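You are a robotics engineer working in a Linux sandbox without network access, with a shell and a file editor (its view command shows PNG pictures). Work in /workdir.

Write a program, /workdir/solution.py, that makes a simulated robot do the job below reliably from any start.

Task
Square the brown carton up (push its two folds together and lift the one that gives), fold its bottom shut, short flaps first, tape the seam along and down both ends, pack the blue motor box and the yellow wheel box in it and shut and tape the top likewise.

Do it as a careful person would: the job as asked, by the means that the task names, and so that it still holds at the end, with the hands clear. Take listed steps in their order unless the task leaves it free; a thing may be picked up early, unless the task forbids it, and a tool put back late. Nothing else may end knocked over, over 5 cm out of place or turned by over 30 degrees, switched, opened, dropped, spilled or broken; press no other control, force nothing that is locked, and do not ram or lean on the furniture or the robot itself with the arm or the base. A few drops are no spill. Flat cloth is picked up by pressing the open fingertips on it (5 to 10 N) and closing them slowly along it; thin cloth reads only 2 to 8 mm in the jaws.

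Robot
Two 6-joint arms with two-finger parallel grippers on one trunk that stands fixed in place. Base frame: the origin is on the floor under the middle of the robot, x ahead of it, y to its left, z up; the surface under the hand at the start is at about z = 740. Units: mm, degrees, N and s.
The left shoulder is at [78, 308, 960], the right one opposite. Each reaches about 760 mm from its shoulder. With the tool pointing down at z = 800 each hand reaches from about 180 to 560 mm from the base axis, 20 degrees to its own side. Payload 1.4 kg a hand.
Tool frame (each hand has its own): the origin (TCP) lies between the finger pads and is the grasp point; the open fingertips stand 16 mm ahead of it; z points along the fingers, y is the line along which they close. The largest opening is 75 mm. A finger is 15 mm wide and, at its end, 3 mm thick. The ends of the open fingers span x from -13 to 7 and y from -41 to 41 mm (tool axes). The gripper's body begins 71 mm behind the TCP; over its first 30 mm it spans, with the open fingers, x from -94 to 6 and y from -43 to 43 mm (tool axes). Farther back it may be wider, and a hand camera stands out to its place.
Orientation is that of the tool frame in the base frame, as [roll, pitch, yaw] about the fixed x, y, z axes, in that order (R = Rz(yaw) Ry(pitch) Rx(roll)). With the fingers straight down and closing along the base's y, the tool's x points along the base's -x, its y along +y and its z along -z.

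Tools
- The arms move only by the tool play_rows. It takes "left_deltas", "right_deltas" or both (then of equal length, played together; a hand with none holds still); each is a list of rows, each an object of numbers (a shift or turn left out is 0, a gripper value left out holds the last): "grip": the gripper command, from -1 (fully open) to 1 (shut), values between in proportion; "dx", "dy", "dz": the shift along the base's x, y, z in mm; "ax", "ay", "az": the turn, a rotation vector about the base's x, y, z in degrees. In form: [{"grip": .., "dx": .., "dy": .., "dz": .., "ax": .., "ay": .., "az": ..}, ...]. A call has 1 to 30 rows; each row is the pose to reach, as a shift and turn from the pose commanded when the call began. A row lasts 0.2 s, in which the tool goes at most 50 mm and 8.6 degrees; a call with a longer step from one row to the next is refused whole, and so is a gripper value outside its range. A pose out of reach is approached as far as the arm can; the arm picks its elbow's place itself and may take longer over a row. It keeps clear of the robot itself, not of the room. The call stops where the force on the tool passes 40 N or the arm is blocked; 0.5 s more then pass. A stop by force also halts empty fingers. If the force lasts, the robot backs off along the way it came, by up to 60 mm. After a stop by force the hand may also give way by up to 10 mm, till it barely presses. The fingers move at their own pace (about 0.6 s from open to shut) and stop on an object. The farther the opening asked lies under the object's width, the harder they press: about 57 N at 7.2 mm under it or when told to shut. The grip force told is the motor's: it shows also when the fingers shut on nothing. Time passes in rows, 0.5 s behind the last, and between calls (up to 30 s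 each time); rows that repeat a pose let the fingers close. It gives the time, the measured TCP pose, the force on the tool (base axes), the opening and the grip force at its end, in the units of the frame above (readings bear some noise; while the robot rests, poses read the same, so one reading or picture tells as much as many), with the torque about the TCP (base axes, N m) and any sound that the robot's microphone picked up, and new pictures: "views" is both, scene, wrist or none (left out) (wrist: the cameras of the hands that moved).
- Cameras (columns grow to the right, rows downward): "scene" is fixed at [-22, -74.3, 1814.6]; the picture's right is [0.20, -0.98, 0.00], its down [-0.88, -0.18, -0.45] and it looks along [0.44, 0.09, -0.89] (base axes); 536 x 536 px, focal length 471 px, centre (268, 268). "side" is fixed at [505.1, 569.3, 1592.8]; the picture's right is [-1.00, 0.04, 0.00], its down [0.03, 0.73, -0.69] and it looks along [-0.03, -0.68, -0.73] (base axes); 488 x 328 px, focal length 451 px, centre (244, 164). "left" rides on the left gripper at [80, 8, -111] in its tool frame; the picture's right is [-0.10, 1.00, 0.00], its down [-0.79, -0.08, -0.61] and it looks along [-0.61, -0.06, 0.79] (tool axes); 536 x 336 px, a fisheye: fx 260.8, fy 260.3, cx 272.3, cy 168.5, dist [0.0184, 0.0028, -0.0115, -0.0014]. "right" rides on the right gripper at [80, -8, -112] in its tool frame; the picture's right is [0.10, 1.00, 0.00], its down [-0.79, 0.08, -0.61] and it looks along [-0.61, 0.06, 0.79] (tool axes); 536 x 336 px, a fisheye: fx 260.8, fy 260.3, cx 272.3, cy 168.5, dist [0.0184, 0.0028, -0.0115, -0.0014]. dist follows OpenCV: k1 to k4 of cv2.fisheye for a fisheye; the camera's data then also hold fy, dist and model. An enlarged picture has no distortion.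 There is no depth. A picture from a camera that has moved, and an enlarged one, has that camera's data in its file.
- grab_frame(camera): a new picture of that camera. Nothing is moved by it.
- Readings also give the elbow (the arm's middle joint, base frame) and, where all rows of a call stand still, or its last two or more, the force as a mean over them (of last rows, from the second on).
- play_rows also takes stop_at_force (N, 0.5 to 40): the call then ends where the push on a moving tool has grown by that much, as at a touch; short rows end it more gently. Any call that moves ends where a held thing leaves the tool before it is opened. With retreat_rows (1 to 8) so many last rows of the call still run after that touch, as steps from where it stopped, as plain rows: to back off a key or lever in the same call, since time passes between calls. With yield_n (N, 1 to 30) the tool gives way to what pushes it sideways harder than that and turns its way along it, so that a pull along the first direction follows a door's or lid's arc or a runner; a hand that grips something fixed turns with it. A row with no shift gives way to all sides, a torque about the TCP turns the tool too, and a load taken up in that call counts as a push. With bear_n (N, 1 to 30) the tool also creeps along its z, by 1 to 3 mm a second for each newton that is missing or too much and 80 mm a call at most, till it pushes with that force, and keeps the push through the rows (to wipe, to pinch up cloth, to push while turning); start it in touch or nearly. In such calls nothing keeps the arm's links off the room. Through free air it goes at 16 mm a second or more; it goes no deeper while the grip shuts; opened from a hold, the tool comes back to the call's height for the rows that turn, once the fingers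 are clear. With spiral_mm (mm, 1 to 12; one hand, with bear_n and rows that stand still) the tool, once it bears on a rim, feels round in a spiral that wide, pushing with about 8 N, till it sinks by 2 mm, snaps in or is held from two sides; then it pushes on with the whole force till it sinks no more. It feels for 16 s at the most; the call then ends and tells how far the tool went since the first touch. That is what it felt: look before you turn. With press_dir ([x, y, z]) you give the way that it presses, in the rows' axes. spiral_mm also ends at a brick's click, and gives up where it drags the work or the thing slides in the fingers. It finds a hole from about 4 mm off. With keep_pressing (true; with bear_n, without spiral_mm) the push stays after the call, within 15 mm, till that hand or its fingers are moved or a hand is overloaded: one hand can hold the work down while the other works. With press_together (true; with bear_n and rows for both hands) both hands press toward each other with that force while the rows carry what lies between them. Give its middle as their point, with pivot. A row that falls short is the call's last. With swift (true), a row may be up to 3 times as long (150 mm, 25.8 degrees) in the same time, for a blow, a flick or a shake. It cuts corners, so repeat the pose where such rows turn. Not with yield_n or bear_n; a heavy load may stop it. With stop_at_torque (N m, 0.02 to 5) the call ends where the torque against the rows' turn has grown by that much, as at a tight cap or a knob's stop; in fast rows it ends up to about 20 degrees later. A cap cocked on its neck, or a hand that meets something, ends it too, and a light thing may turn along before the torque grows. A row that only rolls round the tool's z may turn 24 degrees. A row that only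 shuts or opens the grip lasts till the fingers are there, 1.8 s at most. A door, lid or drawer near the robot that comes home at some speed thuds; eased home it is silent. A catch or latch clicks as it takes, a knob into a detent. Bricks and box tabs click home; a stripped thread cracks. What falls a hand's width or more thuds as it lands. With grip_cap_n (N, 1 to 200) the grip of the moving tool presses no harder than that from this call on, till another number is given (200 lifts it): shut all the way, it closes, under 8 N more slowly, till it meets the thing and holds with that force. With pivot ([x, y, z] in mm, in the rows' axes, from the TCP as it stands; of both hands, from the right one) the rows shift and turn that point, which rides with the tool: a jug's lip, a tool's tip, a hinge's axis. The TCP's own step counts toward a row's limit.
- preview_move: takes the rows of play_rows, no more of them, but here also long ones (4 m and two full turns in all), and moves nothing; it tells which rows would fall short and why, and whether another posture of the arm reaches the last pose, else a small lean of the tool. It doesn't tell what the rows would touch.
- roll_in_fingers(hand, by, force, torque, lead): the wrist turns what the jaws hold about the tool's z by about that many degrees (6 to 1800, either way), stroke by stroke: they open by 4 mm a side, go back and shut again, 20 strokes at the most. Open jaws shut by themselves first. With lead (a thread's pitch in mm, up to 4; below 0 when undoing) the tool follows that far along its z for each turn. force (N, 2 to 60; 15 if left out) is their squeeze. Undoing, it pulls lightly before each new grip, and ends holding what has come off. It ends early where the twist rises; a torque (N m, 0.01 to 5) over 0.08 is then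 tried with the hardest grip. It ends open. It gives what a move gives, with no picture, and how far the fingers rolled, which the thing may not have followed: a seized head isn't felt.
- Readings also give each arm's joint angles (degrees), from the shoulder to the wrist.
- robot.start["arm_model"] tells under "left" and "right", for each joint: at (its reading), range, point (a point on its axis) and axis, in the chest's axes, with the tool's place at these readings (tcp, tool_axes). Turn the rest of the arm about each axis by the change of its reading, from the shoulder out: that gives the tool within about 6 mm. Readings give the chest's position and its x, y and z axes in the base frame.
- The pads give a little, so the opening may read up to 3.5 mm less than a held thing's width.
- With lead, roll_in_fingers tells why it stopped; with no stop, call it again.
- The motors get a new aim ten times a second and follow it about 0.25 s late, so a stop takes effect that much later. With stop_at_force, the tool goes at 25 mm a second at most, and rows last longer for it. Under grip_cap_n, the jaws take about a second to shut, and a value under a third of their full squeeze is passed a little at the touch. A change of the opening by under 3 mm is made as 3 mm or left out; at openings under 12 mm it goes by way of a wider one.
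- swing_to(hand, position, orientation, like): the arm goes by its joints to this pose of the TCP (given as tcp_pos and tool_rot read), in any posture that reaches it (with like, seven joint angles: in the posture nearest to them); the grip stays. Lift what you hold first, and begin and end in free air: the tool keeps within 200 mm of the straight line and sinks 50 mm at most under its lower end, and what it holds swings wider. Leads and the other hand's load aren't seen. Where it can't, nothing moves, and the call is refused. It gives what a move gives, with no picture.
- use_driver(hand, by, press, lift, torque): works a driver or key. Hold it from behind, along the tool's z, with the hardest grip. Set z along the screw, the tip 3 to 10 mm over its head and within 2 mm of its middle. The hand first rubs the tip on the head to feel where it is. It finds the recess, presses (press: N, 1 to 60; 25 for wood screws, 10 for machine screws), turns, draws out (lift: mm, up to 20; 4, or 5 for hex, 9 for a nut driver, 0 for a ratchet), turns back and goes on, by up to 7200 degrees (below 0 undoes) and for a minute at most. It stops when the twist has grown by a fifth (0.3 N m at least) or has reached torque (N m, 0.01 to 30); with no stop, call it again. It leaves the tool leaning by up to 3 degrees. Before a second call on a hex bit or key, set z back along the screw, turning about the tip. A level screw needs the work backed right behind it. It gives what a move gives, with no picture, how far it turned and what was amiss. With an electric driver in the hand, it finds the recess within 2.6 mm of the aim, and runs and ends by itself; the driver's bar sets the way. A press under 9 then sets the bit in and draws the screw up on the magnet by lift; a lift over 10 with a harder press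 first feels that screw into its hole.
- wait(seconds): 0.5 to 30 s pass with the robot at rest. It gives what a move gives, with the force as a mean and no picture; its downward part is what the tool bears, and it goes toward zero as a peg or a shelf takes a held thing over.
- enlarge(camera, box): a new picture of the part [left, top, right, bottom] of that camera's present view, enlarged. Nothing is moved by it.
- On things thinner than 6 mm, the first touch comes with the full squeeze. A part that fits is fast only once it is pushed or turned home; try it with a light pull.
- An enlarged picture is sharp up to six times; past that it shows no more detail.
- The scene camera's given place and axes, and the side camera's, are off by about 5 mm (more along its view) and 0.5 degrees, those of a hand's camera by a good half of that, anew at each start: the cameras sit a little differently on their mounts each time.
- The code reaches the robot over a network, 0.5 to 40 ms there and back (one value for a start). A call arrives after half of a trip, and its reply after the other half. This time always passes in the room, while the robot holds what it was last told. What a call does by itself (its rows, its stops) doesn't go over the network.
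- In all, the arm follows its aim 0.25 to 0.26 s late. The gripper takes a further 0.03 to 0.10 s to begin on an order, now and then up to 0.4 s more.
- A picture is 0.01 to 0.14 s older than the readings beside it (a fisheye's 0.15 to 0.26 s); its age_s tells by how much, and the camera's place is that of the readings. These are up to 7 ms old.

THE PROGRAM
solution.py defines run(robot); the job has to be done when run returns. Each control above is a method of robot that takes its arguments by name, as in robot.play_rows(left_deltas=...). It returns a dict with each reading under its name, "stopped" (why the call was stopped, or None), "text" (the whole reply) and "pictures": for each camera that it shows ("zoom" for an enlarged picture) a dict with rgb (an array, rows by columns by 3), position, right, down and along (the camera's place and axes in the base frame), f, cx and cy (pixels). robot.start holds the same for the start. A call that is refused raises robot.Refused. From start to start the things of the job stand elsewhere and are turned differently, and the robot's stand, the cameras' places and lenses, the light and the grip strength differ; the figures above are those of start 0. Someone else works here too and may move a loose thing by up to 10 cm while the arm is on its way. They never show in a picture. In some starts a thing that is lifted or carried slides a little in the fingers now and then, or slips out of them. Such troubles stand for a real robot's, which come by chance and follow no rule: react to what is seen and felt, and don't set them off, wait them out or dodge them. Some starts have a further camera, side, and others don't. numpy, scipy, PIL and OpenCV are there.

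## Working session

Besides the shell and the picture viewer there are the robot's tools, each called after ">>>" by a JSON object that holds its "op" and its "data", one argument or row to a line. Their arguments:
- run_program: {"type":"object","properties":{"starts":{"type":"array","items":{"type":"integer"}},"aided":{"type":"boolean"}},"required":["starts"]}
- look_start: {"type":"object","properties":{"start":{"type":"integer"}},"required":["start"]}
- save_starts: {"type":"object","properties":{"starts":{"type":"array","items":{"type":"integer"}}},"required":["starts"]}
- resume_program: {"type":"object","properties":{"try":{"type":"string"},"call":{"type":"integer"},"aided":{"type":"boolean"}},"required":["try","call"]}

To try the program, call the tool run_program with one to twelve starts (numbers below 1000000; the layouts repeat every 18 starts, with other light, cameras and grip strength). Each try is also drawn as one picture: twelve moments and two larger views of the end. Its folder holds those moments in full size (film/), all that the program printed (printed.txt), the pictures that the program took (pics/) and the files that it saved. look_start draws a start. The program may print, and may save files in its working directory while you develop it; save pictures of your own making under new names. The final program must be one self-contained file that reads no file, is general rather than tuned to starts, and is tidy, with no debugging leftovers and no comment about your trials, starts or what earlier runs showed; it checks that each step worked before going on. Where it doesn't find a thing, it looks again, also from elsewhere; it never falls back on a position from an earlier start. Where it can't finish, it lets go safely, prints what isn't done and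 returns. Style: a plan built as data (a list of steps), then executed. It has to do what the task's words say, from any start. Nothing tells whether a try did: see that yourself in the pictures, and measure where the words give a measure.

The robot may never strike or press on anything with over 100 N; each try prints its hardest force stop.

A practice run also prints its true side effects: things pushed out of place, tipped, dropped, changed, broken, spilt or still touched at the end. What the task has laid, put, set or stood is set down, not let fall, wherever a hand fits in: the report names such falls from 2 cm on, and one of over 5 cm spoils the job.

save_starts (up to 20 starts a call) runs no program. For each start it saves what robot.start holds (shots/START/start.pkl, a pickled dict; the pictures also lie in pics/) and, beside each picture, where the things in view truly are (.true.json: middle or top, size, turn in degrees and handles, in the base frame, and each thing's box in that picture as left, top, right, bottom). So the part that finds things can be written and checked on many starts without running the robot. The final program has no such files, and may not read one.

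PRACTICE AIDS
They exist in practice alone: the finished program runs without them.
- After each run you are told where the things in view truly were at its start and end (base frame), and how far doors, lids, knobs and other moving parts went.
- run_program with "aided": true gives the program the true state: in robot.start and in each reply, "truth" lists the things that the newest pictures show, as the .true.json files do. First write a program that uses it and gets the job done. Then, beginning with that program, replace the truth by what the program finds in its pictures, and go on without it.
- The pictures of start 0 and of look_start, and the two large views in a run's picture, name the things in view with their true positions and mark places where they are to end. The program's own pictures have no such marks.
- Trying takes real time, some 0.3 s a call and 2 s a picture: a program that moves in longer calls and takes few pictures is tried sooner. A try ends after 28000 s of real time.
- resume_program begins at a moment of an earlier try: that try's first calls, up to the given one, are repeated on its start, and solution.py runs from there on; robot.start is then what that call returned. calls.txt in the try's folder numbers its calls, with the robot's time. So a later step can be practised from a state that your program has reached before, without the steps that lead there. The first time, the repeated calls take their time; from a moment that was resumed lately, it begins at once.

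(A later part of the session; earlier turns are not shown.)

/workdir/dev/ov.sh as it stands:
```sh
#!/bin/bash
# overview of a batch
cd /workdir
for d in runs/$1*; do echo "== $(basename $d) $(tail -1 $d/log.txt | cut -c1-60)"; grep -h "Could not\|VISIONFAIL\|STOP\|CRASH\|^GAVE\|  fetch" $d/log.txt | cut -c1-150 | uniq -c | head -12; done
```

```bash
cd /workdir && bash dev/ov.sh 079 2>&1 | cut -c1-220 | head -120
```

```text
== 079_start72 [594] end t=1303
== 079_start74 [661] end t=1398
== 079_start76 GAVE UP in 9
      1    STOP None ["left hand out of reach, approached as far as the arm can: row 11 (row 11: the arm would meet the robot's body; short by 6.0 mm and 4.0 
      1 Could not stand it with its bottom up: a pose was out of reach.
      1    STOP None ["left hand out of reach, approached as far as the arm can: row 5 (row 5: the arm would meet the robot's body; short by 4.0 mm and 0.0 de
      2 Could not tape the bottom: the hands cannot reach there.
      1    STOP None ["right hand out of reach, approached as far as the arm can: row 15 (row 15: the arm would meet the robot's body; short by 4.0 mm and 0.0
      1 Could not tape the bottom: a pose was out of reach.
      1    STOP None ["right hand out of reach, approached as far as the arm can: row 21 (row 21: the arm would meet the robot's body; short by 3.0 mm and 0.0
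      1 Could not tape the bottom: a pose was out of reach.
      1    STOP stopped in row 26 (right hand): the held thing left the tool; the commanded pose is now the measured one ['stopped in row 26 (right hand): the
      1 Could not tape the bottom: stopped in row 26 (right hand): the held thing left the tool; the commanded pose is now the measured one.
      1 GAVE UP in 9
== 079_start78 [662] end t=1356
== 079_start79 [657] end t=1334
      1 Could not fold the short top flaps: the short flaps do not stay down.
== 079_start80 [746] end t=1572
      1 Could not clear the work place: the yellow wheel box is not between the fingers.
      1    STOP None ["right hand out of reach, approached as far as the arm can: row 1 (row 1: the arm can't take that pose from this posture; short by 0.0 m
      1 Could not fold the long bottom flaps: a pose was out of reach.
      1    STOP None ["right hand out of reach, approached as far as the arm can: row 1 (row 1: the arm can't take that pose from this posture; short by 0.0 m
      1 Could not fold the long bottom flaps: a pose was out of reach.
== 079_start81 [611] end t=1290
== 079_start82 [668] end t=1384
== 079_start83 GAVE UP in 13
      1 VISIONFAIL 104 spot blue motor box
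      1 Could not stand it with its bottom up: the hands cannot reach there.
      1    STOP stopped in row 16 (left hand): the force on the tool passed its limit at 43 N (the readings are from after the stop); the commanded pose is no
      1 Could not tape the bottom: stopped in row 16 (left hand): the force on the tool passed its limit at 43 N (the readings are from after the stop); the c
      1    STOP None ["left hand out of reach, approached as far as the arm can: row 1 (row 1: the arm can't take that pose from this posture; short by 0.0 mm
      1 VISIONFAIL 736 spot blue motor box
      1    STOP stopped in row 3 (right hand): the force on the tool passed its limit at 42 N (the readings are from after the stop); the commanded pose is no
      1 Could not fold the short top flaps: stopped in row 3 (right hand): the force on the tool passed its limit at 42 N (the readings are from after the sto
      1    STOP stopped in row 30 (right hand): the force on the tool passed its limit at 42 N (the readings are from after the stop); the commanded pose is n
      1 Could not fold the short top flaps: stopped in row 30 (right hand): the force on the tool passed its limit at 42 N (the readings are from after the st
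      1    STOP stopped in row 30 (right hand): the force on the tool passed its limit at 43 N (the readings are from after the stop); the commanded pose is n
      1 Could not fold the short top flaps: stopped in row 30 (right hand): the force on the tool passed its limit at 43 N (the readings are from after the st
== 079_start84 [710] end t=1492
      1 Could not square the carton up: the hands cannot reach there.
== 079_start86 GAVE UP in 9
      1 Could not clear the work place: the blue motor box is not between the fingers.
      1    STOP stopped in row 13 (left hand): the force on the tool passed its limit at 46 N (the readings are from after the stop); the commanded pose is no
      1 Could not tape the bottom: stopped in row 13 (left hand): the force on the tool passed its limit at 46 N (the readings are from after the stop); the c
      1    STOP None ["left hand out of reach, approached as far as the arm can: row 1 (row 1: the arm can't take that pose from this posture; short by 0.0 mm
      3 Could not tape the bottom: the carton does not look as it should.
      1 Could not tape the bottom: the hands cannot reach there.
      1 GAVE UP in 9
== 079_start88 [660] end t=1387
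      1    fetch yellow wheel box left 75.0 [652. 112.] 126
      1 Could not pack the yellow wheel box: the yellow wheel box is not between the fingers.
```

```bash
cd /workdir && cat src/70_job*
```

```text
# ---------------------------------------------------------------------------------------------- job

REST = {'left': vec(-6, -4, 106, 78, 90, -6), 'right': vec(-38, 0, 104, 76, 90, -38)}


# What a hand holds: the thing, balls that cover it, the way to set it down again, the way out from there,
# and the jaws' opening for that.
Load = namedtuple('Load', 'thing balls down out opening')


class Body:
    """Knows where the things are, and moves the arms among them."""

    def __init__(self, robot):
        self.hands = Hands(robot)
        self.eyes = Eyes(self.hands)
        self.troubles = Trouble, robot.Refused
        self.bench = self.carton = self.gun = None
        self.maybe = []                                    # what the carton may have become since it was last seen
        self.boxes = {}
        self.loads = {}
        self.rest = dict(REST)
        self.unsure = []                                   # where things may stand that are not found yet
        self.needed = []                                   # the patches of table that the work still takes
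        self.leeway = 3

    def room(self, *without):
        things = [self.bench, self.gun, *self.boxes.values()]
        without += tuple(load.thing for load in self.loads.values())
        return TRUNK + self.unsure + [solid for thing in things for solid in (thing.bulk() if thing else ())
                                      if not any(thing is other for other in without)]

    def around(self, hand):
        """All that a hand has to keep clear of on its way."""
        return self.room() + self.carton_bulk() + self.arm(OTHER[hand], self.hands.q(OTHER[hand]))

    def carton_bulk(self):
        return [solid for carton in (self.carton, *self.maybe) if carton for solid in carton.bulk()]

    def held(self, hand):
        return self.loads[hand].balls if hand in self.loads else ()

    def arm(self, hand, q):
        return arm_solids(hand, q, self.hands.width(hand), self.held(hand))

    def travel(self, goals, least=0):
        """Brings the hands through free air to their joint angles, one after the other."""
        hands = self.hands
        goals = {hand: q for hand, q in goals.items() if np.abs(q - hands.q(hand)).max() > 0.3}
        room = self.room() + self.carton_bulk()
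        options = []
        for order in (list(goals), list(goals)[::-1]):
            q = {hand: hands.q(hand) for hand in SIDE}
            legs = []
            for hand in order:
                other = self.arm(OTHER[hand], q[OTHER[hand]])
                legs.append((hand, *route(hand, q[hand], goals[hand], room + other, hands.width(hand), self.held(hand))))
                q[hand] = goals[hand]
            options.append((min((clear for _, _, clear in legs), default=99), legs))
            if options[-1][0] > 12 or len(goals) < 2:
                break
        clear, legs = max(options, key=lambda option: option[0])
        if clear < 8: self.log('route', round(clear))  #dev
        if clear < least - self.leeway:
            raise Trouble('no free way for the arm')
        for hand, path, _ in legs:
            hands.follow({hand: path[2::2]}, pace=35)

    def withdraw(self, hands=SIDE):
        self.travel({hand: self.rest[hand] for hand in hands}, least=-60)

    def start(self, strokes):
        """Sets the jaws and goes to the first station of the strokes."""
        self.log('margins', {hand[0]: (round(s.margin), round(s.cost)) for hand, s in strokes.items()})  #dev
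        if tightest(strokes) < -self.leeway:
            raise Trouble('the hands cannot reach there')
        for hand, stroke in strokes.items():
            if hand not in self.loads and abs(self.hands.width(hand) - stroke.widths[0]) > 2:
                self.hands.jaws([hand], stroke.widths[0])
        self.travel({hand: stroke.q[0] for hand, stroke in strokes.items()})

    def play(self, strokes, first, last=None, pace=10, rest=0):
        self.hands.follow({hand: stroke.q[first:last] for hand, stroke in strokes.items()}, pace, rest)

    def act(self, strokes, pace):
        """Plays strokes on from their first station, and sets the jaws as the stations ask."""
        widths = next(iter(strokes.values())).widths
        for width, stations in itertools.groupby(range(1, len(widths)), widths.__getitem__):
            stations = list(stations)
            if width != widths[stations[0] - 1]:
                self.hands.jaws(strokes, width, grip_cap_n=25)
            self.play(strokes, stations[0], stations[-1] + 1, pace, rest=1)

    def sink(self, hand, depth):
        """Lowers a hand in small steps till it meets something, and tells how far down that is."""
        hands = self.hands
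        q, free = hands.q(hand), hands.lag(hand)[2]
        for way in range(3, depth + 1, 3):
            hands.follow({hand: moved(hand, q, -way * UP)}, rest=1)
            pressed = hands.lag(hand)[2] - free
            if pressed > 3:
                return way - pressed
        return depth

    def set_down(self, hand):
        load = self.loads[hand]
        self.travel({hand: load.down[0]}, least=-60)
        self.hands.follow({hand: load.down[1:]}, 8, rest=1)
        self.hands.jaws([hand], load.opening)
        del self.loads[hand]
        self.hands.follow({hand: load.out}, 15)

    def back_off(self, hand):
        hands = self.hands
        if hand not in self.loads:
            hands.jaws([hand], min(hands.width(hand) + 14, WIDEST))
        links = chain(hand, hands.q(hand))
        if links.tcp[2] < 1010:
            back = moved(hand, hands.q(hand), -25 * links.R[:, 2])
            hands.follow({hand: [back, moved(hand, back, 50 * UP)]})

    def recover(self):
        """After trouble: backs the hands off, sets down what they hold, and looks where the carton is now."""
        if self.bench is None:
            return
        self.loads = {hand: load for hand, load in self.loads.items() if self.hands.width(hand) > 8}
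        order = sorted(SIDE, key=lambda hand: hand in self.loads)
        moves = [(self.hands.relax, SIDE), *((self.back_off, hand) for hand in order), (self.withdraw, order[:1])]
        for move, detail in moves:
            with contextlib.suppress(*self.troubles):
                move(detail)
        for hand in list(self.loads):
            self.set_down(hand)
        self.withdraw()
        self.hands.settle()
        if self.gun:
            self.inspect()

    def look(self, *names):
        self.hands.wait(0.5)
        return self.eyes.look(*names)

    def peep(self, hand, points, facing=UP):
        """A picture of some points, taken by a hand from a posture that suits."""
        self.travel({hand: viewpoint(hand, self.rest[hand], self.around(hand), points, facing)})
        return self.look(hand)

    def find(self, name, thing, pictures):
        """Finds a thing anywhere on the table: in the given pictures, or else in new ones, patch by patch."""
        turns = range(-80, 81, 16) if thing.paint == 'card' else range(0, 360 if thing.paint == 'red' else 180, 20)
        patches = [block(self.bench.at(along), self.bench.yaw, 260, 450, 0) for along in (-470, 470, -240, 240, 0)]
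        for attempt in range(9):
            match = seek(pictures, self.bench, thing._replace(yaw=self.bench.yaw), turns)
            self.said('seek ' + name, match)  #dev
            if match.good:
                return match.thing._replace(yaw=wrap(match.thing.yaw, 360))
            if match.likely and attempt % 2 == 0:
                points = np.vstack(match.thing.parts())
            elif patches:
                points = outline([patches.pop(0)])
            else:
                break
            hand = min(SIDE, key=lambda hand: radius(hand, points.mean(0)) + 1000 * (hand in self.loads))
            pictures = pictures + self.peep(hand, points)
            self.withdraw([hand])
        raise Trouble(f'the {name} is nowhere to be seen')

    def spot(self, name, thing, hand):
        """Looks from a hand for a small thing near its last place, and all over the table if it is not there."""
        turns = range(-40, 41, 20) if thing.paint == 'red' else range(-90, 90, 30)
        match = locate(self.look(hand), thing, turns=turns, bench=self.bench)
        self.said(name, match)  #dev
        return match.thing if match.good else self.find(name, thing, self.look('scene', *SIDE))

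    def inspect(self):
        """Looks at the carton from three sides, and all over the table if it is not near its last place."""
        self.withdraw()
        self.pictures = self.look('scene', *SIDE)
        guesses = [self.carton, *self.maybe]
        match = choose(self.pictures, guesses)
        if not match.good:
            match = choose(self.pictures, [seek(self.pictures, self.bench, guess, range(-75, 76, 15)).thing for guess in guesses])
        self.said('carton', match)  #dev
        if not match.good:
            raise Trouble('the carton does not look as it should')
        self.carton, self.maybe = match.thing, []
        return self.carton

    def approach(self, plan):
        """Goes to the start of the strokes that plan gives, and makes sure that the carton is still there."""
        for _ in range(4):
            known = self.carton
            strokes = plan()
            self.start(strokes)
            self.said('still', locate(self.look('scene', *SIDE), known), quiet=True)  #dev
            if same_place(locate(self.look('scene', *SIDE), known).thing, known):
                return strokes
            if same_place(self.inspect(), known):
                self.start(strokes)
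                return strokes
        raise Trouble('the carton does not stay where it is')


class Job(Body):
    # ---- getting ready

    def find_table(self):
        """Raises the arms, one after the other, till the scene camera sees the leaflet on the table."""
        hands = self.hands
        for hand in ('right', 'left'):
            q = hands.q(hand)
            raised = vec(q[0], -15, 95, 78, 90, q[5])
            aside = vec(-38, -15, 95, 78, 90, -38) if hand == 'right' else raised
            hands.follow({hand: [*np.linspace(q, raised, 4)[1:], *np.linspace(raised, aside, 5)[1:]]}, 35, rest=2)
            scene, left, right = self.look('scene', *SIDE)
            board, likeness = find_board(scene)
            if likeness > 0.2:
                self.bench = find_bench([(scene, 1), (left, 0.5), (right, 0.5)], board)
                self.unsure = [block(self.bench.at(), self.bench.yaw, 1300, 700, 130)]
                return
        raise Trouble('the table with the leaflet is nowhere to be seen')

    def calibrate(self):
        """Shows the leaflet to both hands from many sides, and works out the errors of joints and cameras."""
        hands, eyes = self.hands, self.eyes
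        for count in (9, 10, 11):
            self.withdraw(['left'])
            self.travel({'right': vec(-38, -15, 95, 78, 90, -38)}, least=-60)
            shots = [eyes.shoot('scene')]
            scene = eyes.develop(*shots[0])
            board = find_board(scene)[0]
            self.bench = self.bench._replace(board=board)
            zoom = eyes.zoom(scene, board.spot(vec(-215, 215, -215, 215), vec(-5, -5, 310, 310)))
            master = Print(zoom, board, (np.abs(Print.RIGHT) < 205) & (np.abs(Print.HEIGHT - 150) < 145))
            sightings = []
            for hand in SIDE:
                for q in varied_views(hand, hands.q(hand), self.around(hand), board, count):
                    with contextlib.suppress(Trouble):
                        self.travel({hand: q}, least=18)
                        hands.wait(1)
                        shots.append(eyes.shoot(hand))
                        pixels = master.follow(Print(eyes.develop(*shots[-1]), board))
                        if pixels:
                            sightings.append(Sighting(hand, shots[-1][2][hand][0], shots[-1][1], *pixels))
                self.withdraw([hand])
            self.log('sightings', [sum(s.hand == hand for s in sightings) for hand in SIDE])  #dev
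            if min(sum(sighting.hand == hand for sighting in sightings) for hand in SIDE) >= 6:
                found = adjust(board, zoom.camera, sightings)
                self.log('miss %.2f' % found.miss, *(np.round(v, 1).tolist() for v in (found.scene, *found.offsets.values())))  #dev
                if found.miss < 0.9:
                    OFFSETS.update(found.offsets)
                    eyes.askew, eyes.seats = found.scene, found.seats
                    self.pictures = [eyes.develop(*shot) for shot in shots]
                    return
        raise Trouble("the hands' pictures of the leaflet do not agree")

    def survey(self):
        """Finds the things, and settles where the work is to be done."""
        board = find_board(self.pictures[0])[0]
        self.bench = find_bench([(picture, 0.2 if k else 1) for k, picture in enumerate(self.pictures)], board)
        self.withdraw()
        pictures = self.look('scene', *SIDE) + self.pictures[1:]
        self.carton = self.find('carton', Sleeve(0 * UP, 0, 2), pictures)
        self.boxes = {name: self.find(name, box, pictures) for name, box in BOXES.items()}
        self.gun, self.gun_home = self.find('tape gun', Gun(0 * UP, 0), pictures), None
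        self.unsure = []
        room = TRUNK + self.bench.bulk()
        self.work, self.tape_yaw, self.hold = work_place(room, self.bench)
        self.folding = {end: place_for(short_strokes, room, self.bench, self.work, end) for end in RIM}
        standing = squarely(self.work, 'bottom').bulk()
        busy = [block(self.work + UP * TABLE, yaw, 520, 400, 700) for yaw in (45, 135)]
        self.rest = {hand: viewpoint(hand, REST[hand], room + busy, corners(standing[0]), stay=0.06) for hand in SIDE}
        self.choose_packer(room)
        staying = [box for name, box in self.boxes.items() if self.packable(name)]
        self.opening = opening_place(self.room(*self.boxes.values()), self.bench, self.folding['bottom'], self.carton, staying)
        self.log('W', self.work[:2], round(self.tape_yaw), self.hold[0], 'O', self.opening.centre[:2], round(self.opening.yaw), self.packer, self.upright.centre[:2], 'F', *((c.centre - self.work)[:2] for c in self.folding.values()))  #dev

    def choose_packer(self, room):
        """Takes the hand that has the boxes nearer, if there is room on the table for them on its side."""
        spots = free_spots(room + self.gun.bulk(), self.bench)

        def cost(hand):
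            needed = work_patches(self.work, squarely(packing_place(room, self.bench, self.work, hand), 'top'))
            return np.sort(waiting_cost(room, self.bench, needed, hand, spots))[25] \
                + 0.03 * sum(radius(hand, box.centre) for box in self.boxes.values())

        self.log('packer', [round(cost(hand)) for hand in SIDE])  #dev
        self.packer = min(SIDE, key=cost)
        self.upright = squarely(packing_place(room, self.bench, self.work, self.packer), 'top')
        self.packings = {name: packing_grips(room, self.upright, self.packer, box, k == 0)
< truncated lines 291-448 >
...rton.angle]
        arc = lift.q[-3 - len(angles):-3]
        hands.follow({'left': anvil.q[8], 'right': arc[0]}, 8)
        relief = 0.0
        for angle, q in zip(angles[1:], arc[1:]):
            hands.follow({'right': moved('right', q, relief * UP)}, 8, rest=1)
            relief += max(dot(hands.lag('right'), mix(-along, UP, angle)) - 4, 0)
            if angle == 102:
                hands.follow({'left': anvil.q[9:]})
        self.st('over relief %.0f' % relief); self.peek()  #dev
        hands.wait(10)
        hands.follow({'right': moved('right', lift.q[-3:], relief * UP)}, 12)
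        self.carton, self.maybe = self.carton._replace(angle=92), []

    def swing(self, plan, goal):
        """Pinches the carton between two finger tips and lifts it, so that it swings round."""
        strokes = self.approach(lambda: plan(self.room(), self.carton, goal))
        self.carton, self.maybe = goal, [self.carton] * (goal.end == 'bottom')
        self.play(strokes, 1, 4, pace=6, rest=2)
        self.st('pinched')  #dev
        self.play(strokes, 4, 7, pace=7, rest=4)
        self.st('hanging'); self.peek(force=True)  #dev
        self.play(strokes, 7, -2, pace=6, rest=2)
        self.play(strokes, -2)
        if self.inspect().end != goal.end:
            raise Trouble('the carton did not swing round')

    def stand_up(self):
        if isinstance(self.carton, Sleeve):
            self.square_up()
            goal = self.folding['bottom']
            if tightest(stand_strokes(self.room(), self.carton, goal)) < 1:
                self.bring(self.opening, 35, 3)
            self.swing(stand_strokes, goal)

    def turn_over(self):
        """Swings the carton round, and feels that its open top is up, which its outline does not tell."""
        if self.carton.end == 'bottom':
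            self.bring(place_for(lambda room, carton: flip_strokes(room, carton, self.upright),
                                 self.room(), self.bench, self.work, 'bottom'), 25)
        if self.carton.end != 'top':
            self.swing(flip_strokes, self.upright)
        hand, probe = min(((hand, probe_stroke(self.room(), self.carton, hand)) for hand in SIDE), key=lambda way: way[1].cost)
        self.start({hand: probe})
        self.play({hand: probe}, 1, 2, rest=1)
        sunk = self.sink(hand, 36)
        self.play({hand: probe}, 0, 1, pace=15)
        self.log('sunk', sunk)  #dev
        if sunk < 36:
            shut = self.carton._replace(end='bottom', short=90, long=90)
            self.carton = shut if tape_seen(self.pictures, shut).sum() > 4 else Tumbled(shut.centre, shut.yaw, 90)
            raise Trouble('the carton did not swing right round')

    def bring(self, pose, within, degrees=5):
        """Shifts the opened carton to within some distance of a pose, turns it to that, and squares it."""
        for moves in range(8):
            here = self.carton
            goal = here._replace(centre=pose.centre, yaw=pose.yaw)
            if same_place(here, goal, within + 2 * moves, degrees + moves / 2) and here.gaping * abs(here.skew) < 7 + moves:
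                return
            ways = [(couple_strokes, here._replace(yaw=goal.yaw)), (carry_strokes, goal)]
            if size(here.centre - goal.centre) >= within + 2 * moves:
                ways = [(carry_strokes, goal._replace(yaw=square_yaw(goal.centre))), (shove_strokes, shoved(here, goal)[1]),
                        (couple_strokes, here._replace(yaw=square_yaw(here.centre)))]
            ways = [(flap_strokes, goal)] * here.gaping + [(wing_strokes, goal)] * here.winged \
                + [way for way in ways if not same_place(here, way[1])]
            plan, goal = next((way for way in ways if tightest(way[0](self.room(), here, way[1])) > 3 - self.leeway), ways[0])
            self.log(plan.__name__)  #dev
            strokes = self.approach(lambda: plan(self.room(), self.carton, goal))
            self.carton, self.maybe = goal, [self.carton]
            self.act(strokes, 7)
            self.inspect()
        raise Trouble('the carton does not come to its place')

    # ---- flaps and tape

    def fold_short(self):
        self.bring(self.folding[self.carton.end], 18)
        strokes = self.approach(lambda: short_strokes(self.room(), self.carton))
        self.play(strokes, 1, len(SHORT_FOLD), pace=8)
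        self.st('short'); self.peek()  #dev
        self.hands.wait(10)
        self.play(strokes, len(SHORT_FOLD), pace=15)
        self.carton = self.carton._replace(short=80, skew=0)
        self.check_flaps('short', 55 if self.carton.end == 'top' else 75)

    def check_flaps(self, kind, least):
        self.inspect()
        angles = flap_angles(views_of(self.pictures, self.carton, 60, self.bench), self.carton, kind)
        self.log(kind, angles.tolist())  #dev
        if angles[:, 1].min() < least:
            self.carton = self.carton._replace(**{kind: angles.mean()})
            raise Trouble(f'the {kind} flaps do not stay down')

    def fold_long(self):
        self.bring(self.carton._replace(centre=self.work, yaw=self.tape_yaw), 18, 3.5)
        folded = len(LONG_FOLD)
        if self.carton.end == 'bottom':
            strokes = self.approach(lambda: {hand: long_stroke(self.room(), self.carton, hand) for hand in SIDE})
            self.play(strokes, 1, folded - 1, pace=8)
        else:
            strokes = self.approach(lambda: {'left': hold_stroke(self.room(), self.carton),
                                             'right': long_stroke(self.room(), self.carton, 'right', 80)})
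            hold = strokes['left'].q
            self.hands.follow({'left': hold[1:4]}, 8)
            self.hands.follow({'left': hold[4:], 'right': strokes['right'].q[1:folded]}, 6)
            self.st('right long'); self.peek()  #dev
            self.hands.follow({'left': hold[2::-1]}, 15)
            strokes['left'] = long_stroke(self.room(), self.carton, 'left', 60)
            self.start({'left': strokes['left']})
            self.play({'left': strokes['left']}, 1, folded - 1, pace=6)
        self.st('long'); self.peek()  #dev
        self.hands.wait(10)
        self.play(strokes, folded, pace=15)
        self.carton = self.carton._replace(short=90, long=53)
        self.check_flaps('long', 40)

    def look_at_gun(self, plan):
        """Goes to the start of the stroke that plan gives for the gun, and plans it anew for what the hand sees."""
        self.start({'right': plan()})
        for _ in range(3):
            before, self.gun = self.gun, self.spot('tape gun', self.gun, 'right')
            strokes = {'right': plan()}
            self.start(strokes)
            if same_place(self.gun, before, 25, 10):
                self.gun_home = self.gun_home or self.gun
                return strokes
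        raise Trouble('the tape gun does not stay where it is')

    def drag_gun(self, goal):
        """Drags the gun to a place by the boss of its roll, in stages if the wrist cannot turn so far."""
        def stage():
            return next((pose for pose in between(self.gun, goal)[:0:-1]
                         if drag_stroke(self.room(self.gun), self.gun, pose).margin > 0), goal)

        for _ in range(4):
            drag = self.look_at_gun(lambda: drag_stroke(self.room(self.gun), self.gun, stage()))['right'].q
            reached = stage()
            self.hands.follow({'right': drag[1]}, 8, rest=1)
            drag = moved('right', drag, (18 - self.sink('right', 24)) * UP)
            self.hands.follow({'right': drag[2]})
            self.grip_gun('boss', BOSS_WIDTH)
            self.st('boss', ['right'])  #dev
            self.hands.follow({'right': drag[3:-1]}, 8, rest=1)
            self.hands.jaws(['right'], 50)
            self.hands.follow({'right': drag[-1]}, 15)
            self.gun = self.spot('tape gun', reached, 'right')
            if same_place(self.gun, goal, 25, 12):
                return
        raise Trouble('the tape gun does not come along')

    def grip_gun(self, part, width):
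        self.hands.jaws(['right'], 0, grip_cap_n=200)
        if abs(self.hands.width('right') - width) > 6:
            raise Trouble(f"the tape gun's {part} is not between the fingers")

    def take_gun(self):
        if gun_stroke(self.room(self.gun), self.gun, self.hold).margin < 8:
            self.drag_gun(gun_place(self.room(self.gun), self.bench, self.work, self.gun, self.hold))
        free = self.look_at_gun(lambda: gun_stroke(self.room(self.gun), self.gun, self.hold))['right'].q
        held = gun_stroke(self.room(self.gun), self.gun, self.hold, True).q
        self.hands.follow({'right': free[1:]}, rest=1)
        self.grip_gun('handle', GUN_WIDTH)
        self.loads['right'] = Load(self.gun, self.hold.load, [*held, free[2]], free[1::-1], 45)
        self.eyes.look('right')  #dev
        self.hands.follow({'right': held[1::-1]}, 12)
        self.st('gun', ['right']); self.look('right')  #dev
        self.check_hold('right', 'tape gun', 12)

    def tape(self):
        if not self.taped():
            self.bring(self.carton._replace(centre=self.work, yaw=self.tape_yaw), 45, 12)
            self.carton = self.carton._replace(long=53)
            self.draw_tape()
            if not self.taped():
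                raise Trouble('the tape does not lie all along the seam and down both ends')

    def draw_tape(self):
        """The left hand holds the long flaps down while the right one draws the gun over the seam."""
        hands = self.hands
        self.take_gun()
        shut = self.carton._replace(long=90)
        tape = {'right': tape_stroke(self.room(), shut, self.hold)}
        straddle, beside = ({'left': stroke} for stroke in steady_strokes(self.room(), shut, self.hold, tape['right']))
        self.log('beside margin', round(beside['left'].margin))  #dev
        self.start(straddle)
        self.play(straddle, 1, 4, pace=8)
        self.carton = shut
        self.st('steady'); self.peek()  #dev
        self.start(tape)
        hands.heard = ''  #dev
        self.play(tape, 1, 4, pace=6, rest=2)
        self.st('far wall'); self.eyes.look('right'); self.peek()  #dev
        self.play(tape, 4, len(TAPE_FAR), pace=6)
        self.st('lid'); self.peek()  #dev
        self.play(straddle, 4)
        hands.jaws(['left'], 0)
        self.play(beside, 0, 3)
        self.st('beside'); self.peek()  #dev
        self.play(tape, len(TAPE_FAR), -len(TAPE_CUT), pace=6)
        self.st('near wall'); self.peek()  #dev
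        hands.heard = ''
        for _ in range(3):
            self.play(tape, -len(TAPE_CUT), -3, pace=6)
            if 'snap' in hands.heard:
                break
        self.play(tape, -3, -1, pace=6)
        self.st('cut %d' % _); self.peek(); hands.heard = ''  #dev
        self.play(beside, 3)
        self.withdraw(['left'])
        self.play(tape, -1)
        self.eyes.look('right')  #dev
        self.set_down('right')
        self.gun = self.spot('tape gun', self.gun, 'right')
        self.check_flaps('long', 80)

    def taped(self):
        """Looks for the tape along the seam and, from either side, down the end walls."""
        carton, pictures = self.carton, list(self.pictures)
        if carton.long < 80:
            return False
        for hand, end in SIDE.items():
            edge = carton.lid + end * (HALF_LONG + CARD) * carton.along
            pictures += self.peep(hand, outline([block(edge - 30 * UP, carton.yaw, 1, 100, 0)]), end * carton.along)
            self.withdraw([hand])
        self.log('tape at', self.r.n)  #dev
        return tape_seen(pictures, carton).all()

    def pack(self, name):
        if not self.holds(self.boxes[name]):
            self.put_in(name)
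        del self.boxes[name]
        self.inspect()

    def holds(self, box):
        return distance(box.at(0, 0, 20), self.carton.bulk()) < -15

    def put_in(self, name):
        first = len(self.boxes) == len(BOXES)
        self.needed = self.patches()
        self.bring(self.upright, 18)

        def plan(box):
            room = self.room(box)
            return best_packing(room + self.carton.bulk(), box, packing_grips(room, self.carton, self.packer, box, first))

        width = self.boxes[name].lengths[1]
        _, grip, _, stroke = self.take_box(name, plan, self.hop)
        self.log('pack', name, tuple(grip))  #dev
        pack = {grip.hand: stroke}
        self.start(pack)
        self.check_hold(grip.hand, name, 35)
        self.play(pack, 1, 6)
        self.st('down', [grip.hand])  #dev
        self.hands.jaws([grip.hand], width + 10)
        del self.loads[grip.hand]
        if first:
            self.play(pack, 6, 7)
            self.hands.jaws([grip.hand], 0)
        self.play(pack, 6 + first)
        inside = BOXES[name]._replace(centre=self.carton.at(14, 55 if first else -14, 8 - TABLE), yaw=self.carton.yaw)
        match = locate(self.look(grip.hand), inside)
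        self.said('in ' + name, match)  #dev
        if not (match.likely and self.holds(match.thing)):
            raise Trouble(f'the {name} is not to be seen in the carton')

    def return_gun(self):
        self.drag_gun(self.gun_home)
        self.withdraw()

    def perform(self, title, step, *details):
        """Does a step of the plan and tells whether it is done. After trouble it tries again, and then
        takes more of the margin that the strokes are planned with."""
        for attempt, self.leeway in enumerate(LEEWAYS):
            try:
                if attempt:
                    self.recover()
                step(self, *details)
                return True
            except self.troubles as trouble:
                print(f'Could not {title}: {trouble}.')
                self.troubled(trouble)  #dev
        with contextlib.suppress(*self.troubles):
            self.recover()
        return False


LEEWAYS = 3, 6, 9, 12, 14
PLAN = [
    ('find the table', Job.find_table),
    ('calibrate the arms and cameras', Job.calibrate),
    ('find the things', Job.survey),
    ('clear the work place', Job.clear_boxes),
    ('bring the flat carton within reach', Job.slide),
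    ('square the carton up', Job.square_up),
    ('stand it with its bottom up', Job.stand_up),
    ('fold the short bottom flaps', Job.fold_short),
    ('fold the long bottom flaps', Job.fold_long),
    ('tape the bottom', Job.tape),
    ('turn the carton over', Job.turn_over),
    ('pack the blue motor box', Job.pack, 'blue motor box'),
    ('pack the yellow wheel box', Job.pack, 'yellow wheel box'),
    ('fold the short top flaps', Job.fold_short),
    ('fold the long top flaps', Job.fold_long),
    ('tape the top', Job.tape),
    ('put the tape gun back', Job.return_gun),
]


def run(robot):
    job = Job(robot)
    for k, step in enumerate(PLAN):
        if not job.perform(*step):
            print('Not done: ' + '; '.join(title for title, *_ in PLAN[k:]) + '.')
            return
    print('The carton is packed, shut and taped.')
```

```bash
cd /workdir && sed -n 288,452p src/70_job*
```

```text
        self.packer = min(SIDE, key=cost)
        self.upright = squarely(packing_place(room, self.bench, self.work, self.packer), 'top')
        self.packings = {name: packing_grips(room, self.upright, self.packer, box, k == 0)
                         for k, (name, box) in enumerate(self.boxes.items())}

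    def patches(self):
        """The patches of table that the work still takes."""
        patches = work_patches(self.work, self.upright)
        if isinstance(self.carton, Sleeve):
            parked = gun_place(self.room(self.gun, *self.boxes.values()), self.bench, self.work, self.gun, self.hold)
            patches += [elbow_room(self.opening)] + [solid for pose in between(self.carton, self.opening)
                                                     + between(self.gun, parked) for solid in pose.bulk()]
        return patches

    def packable(self, name):
        box = self.boxes[name]
        return best_packing(self.room(box), box, self.packings[name]) is not None

    def clear_boxes(self):
        """Moves the boxes, nearest first, till each is out of the way and can be packed from where it is."""
        self.needed = self.patches()
        for name in sorted(self.boxes, key=lambda name: radius(self.packer, self.boxes[name].centre)):
            for moves in range(5):
                if self.packable(name) and not in_the_way(self.boxes[name], self.needed):
                    break
                if moves == 4:
                    raise Trouble(f'found no good place for the {name}')
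                self.hop(name)

    def hop(self, name):
        def plan(box):
            return best_hop(self.room(box), self.bench, self.carton, box, self.needed, self.packer, self.packings[name])

        _, grip, goal = self.take_box(name, plan, self.fetch)
        self.log('hop', name, tuple(grip), goal.centre[:2], round(goal.yaw))  #dev
        lay = grasp_stroke(self.room(), goal, grip).q
        self.loads[grip.hand] = self.loads[grip.hand]._replace(down=lay[:1:-1], out=lay[1::-1])
        self.set_down(grip.hand)
        self.boxes[name] = self.spot(name, goal, grip.hand)
        self.withdraw([grip.hand])

    def take_box(self, name, plan, shift):
        """Picks a box up by the plan that is made for it, whose second part is the hold. While there is no
        such plan, the box is shifted."""
        for _ in range(7):
            box = self.boxes[name]
            chosen = plan(box)
            if chosen is None:
                shift(name)
                continue
            grip = chosen[1]
            self.withdraw([OTHER[grip.hand]])
            self.start({grip.hand: grasp_stroke(self.room(box), box, grip)})
            self.boxes[name] = seen = self.spot(name, box, grip.hand)
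            if same_place(seen, box, 25, 12):
                break
        else:
            raise Trouble(f'the {name} cannot be grasped')
        grasp = {grip.hand: grasp_stroke(self.room(seen), seen, grip)}
        self.travel({grip.hand: grasp[grip.hand].q[0]}, least=-60)
        self.play(grasp, 1, 3, rest=1)
        self.hands.jaws([grip.hand], 0, grip_cap_n=25)
        if abs(self.hands.width(grip.hand) - seen.lengths[1]) > 12:
            raise Trouble(f'the {name} is not between the fingers')
        q = grasp[grip.hand].q
        self.loads[grip.hand] = Load(seen, grip.load(seen), q[:1:-1], q[1::-1], WIDEST)
        self.play(grasp, 3)
        self.st('lifted', [grip.hand])  #dev
        self.check_hold(grip.hand, name, 35)
        return chosen

    def check_hold(self, hand, name, least):
        if self.hands.width(hand) < least:
            raise Trouble(f'the {name} slipped out of the fingers')

    def fetch(self, name):
        """Brings a box that lies too far and too much across for the jaws a little nearer, or turns it."""
        for seen in (False, True):
            box = self.boxes[name]
            strokes, goal = fetch_strokes(self.room(box) + self.carton.bulk() * isinstance(self.carton, Carton), box)
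            hand, = strokes
            self.withdraw([OTHER[hand]])
            self.start(strokes)
            if seen:
                self.log('fetch', name, hand, strokes[hand].widths[0], goal.centre[:2], round(goal.yaw))  #dev
                self.act(strokes, 7)
            self.boxes[name] = self.spot(name, goal if seen else box, hand)

    # ---- from the flat carton to a standing one

    def slide(self):
        """Slides the flat carton to where both hands reach its folds."""
        hands = self.hands
        for moves in range(9):
            if same_place(self.inspect(), self.opening, 22 + 2.5 * moves, 4 + 0.6 * moves):
                return
            strokes = self.approach(lambda: slide_strokes(self.room(), self.bench, self.carton, self.opening))
            self.carton, self.maybe = self.opening, [self.opening._replace(yaw=self.carton.yaw), self.carton]
            self.play(strokes, 1, 2)
            last = len(next(iter(strokes.values())).q) - 2
            trims = {hand: 0 * UP for hand in strokes}
            for k in [2, *range(2, last + 1), last, last]:
                hands.follow({hand: moved(hand, s.q[k], trims[hand]) for hand, s in strokes.items()}, 8, rest=2)
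                behind = {hand: (s.at[k] - hands.place(hand, s.point)) * FLAT for hand, s in strokes.items()}
                trims = {hand: trims[hand] + 0.7 * behind[hand] + 0.7 * (hands.lag(hand)[2] - 4.5) * UP for hand in strokes}
                self.st('slide %s' % [round(size(b)) for b in behind.values()], strokes)  #dev
                if max(map(size, behind.values())) > 25:
                    break
            hands.relax(strokes)
            hands.follow({hand: moved(hand, hands.q(hand), 50 * UP) for hand in strokes})
        raise Trouble('the flat carton does not slide')

    def square_up(self):
        """Pushes the two folds together, lifts the right one and carries it over till the carton stays square."""
        for height, force in ((9.3, 22), (8, 23), (6.8, 23), (10.5, 24), (5.8, 24)):
            if abs(self.carton.angle - 90) < 15:
                return
            if self.carton.angle < 5:
                self.slide()
            strokes = self.approach(lambda: {'left': anvil_stroke(self.room(), self.carton, force),
                                             'right': raise_stroke(self.room(), self.carton, force)})
            self.maybe = [self.carton._replace(angle=90)]
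            self.play(strokes, 1, 4, pace=6, rest=2)
            lift = strokes['right'] if self.carton.angle > 5 else self.break_open(strokes, height)
            if lift:
                self.carry_over(strokes['left'], lift)
            else:
                self.hands.relax(SIDE)
                self.play(strokes, 0, 1)
            self.inspect()
        if abs(self.carton.angle - 90) >= 15:
            raise Trouble('the carton does not stay square')

    def break_open(self, strokes, height):
        """Feels for the right fold at a height over the table, and pushes and lifts it against the left hand.
        Gives the right hand's stroke as it fits the fold, or None if it missed that."""
        hands, along = self.hands, self.carton.along
        anvil, lift = strokes['left'], strokes['right']
        self.st('table')  #dev
        wanted = hands.place('right', PAD_EDGE)[2] + height
        trim = 0 * UP
        for _ in range(16):
            hands.follow({'right': moved('right', lift.q[4], trim)}, 6, rest=2)
            tip = hands.place('right', PAD_EDGE)
            if -dot(hands.lag('right'), along) > 10:
                break
            trim = trim + 5 * along + 0.8 * (wanted - tip[2]) * UP
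        else:
            return None
        self.log('h %.1f after %d' % (tip[2] - wanted + height, _))  #dev
        lift = lift._replace(q=moved('right', lift.q, along * dot(tip - lift.at[5], along) + UP * (wanted - TABLE - 11)))
        hands.follow({'left': anvil.q[4:8], 'right': lift.q[5:9]}, 6, rest=2)
        span = dot(hands.place('left', anvil.point) - hands.place('right', PAD_EDGE), along)
        self.log('span', round(span, 1)); self.st('push'); self.peek(force=True)  #dev
        return lift if span > 350 else None

    def carry_over(self, anvil, lift):
        """The right hand takes the raised fold round its arc, yields where it presses too hard on the wall,
        and holds it there till the creases have set."""
        hands, along = self.hands, self.carton.along
        angles = [angle for angle, _, _ in RAISING if angle >= self.carton.angle]
        arc = lift.q[-3 - len(angles):-3]
        hands.follow({'left': anvil.q[8], 'right': arc[0]}, 8)
        relief = 0.0
        for angle, q in zip(angles[1:], arc[1:]):
```

```bash
cd /workdir && cat dev/lg.sh; grep -n "STEP\|Could not\|GAVE" runs/079_start76/log.txt | cut -c1-160; echo; head -3 runs/079_start76/log.txt | cut -c1-200
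```

```text
#!/bin/bash
# lg.sh RUN FROM TO : log between step FROM and step TO, without tracebacks
cd /workdir
awk -v a=$2 -v b=$3 '/^\[[0-9]+\] [0-9]+ /{s=$2} s>=a&&s<=b' runs/$1*/log.txt | grep -v "^ *line\|^    [a-z_]\|^ *$\|^TROUBLE\|^[a-z ,(]*self\|^ *File" | sed 's/  */ /g; s/\. / /g; s/\.\]/]/g; s/\[ /[/g; s/ seen / s/; s/ share / h/; s/ B [-0-9\/]* T/ T/' | cut -c1-${4:-150}
41:Could not stand it with its bottom up: a pose was out of reach.
91:Could not tape the bottom: the hands cannot reach there.
93:    if not s.perform(title,lambda s,*a:getattr(s,f.__name__)(*a),*a): shout('GAVE UP in',k); return
115:Could not tape the bottom: the hands cannot reach there.
117:    if not s.perform(title,lambda s,*a:getattr(s,f.__name__)(*a),*a): shout('GAVE UP in',k); return
143:Could not tape the bottom: a pose was out of reach.
171:Could not tape the bottom: a pose was out of reach.
196:Could not tape the bottom: stopped in row 26 (right hand): the held thing left the tool; the commanded pose is now the measured one.
213:GAVE UP in 9

[0] 0 find the table t=0
[5] 1 calibrate the arms and cameras t=6
   sightings [9, 9]
```

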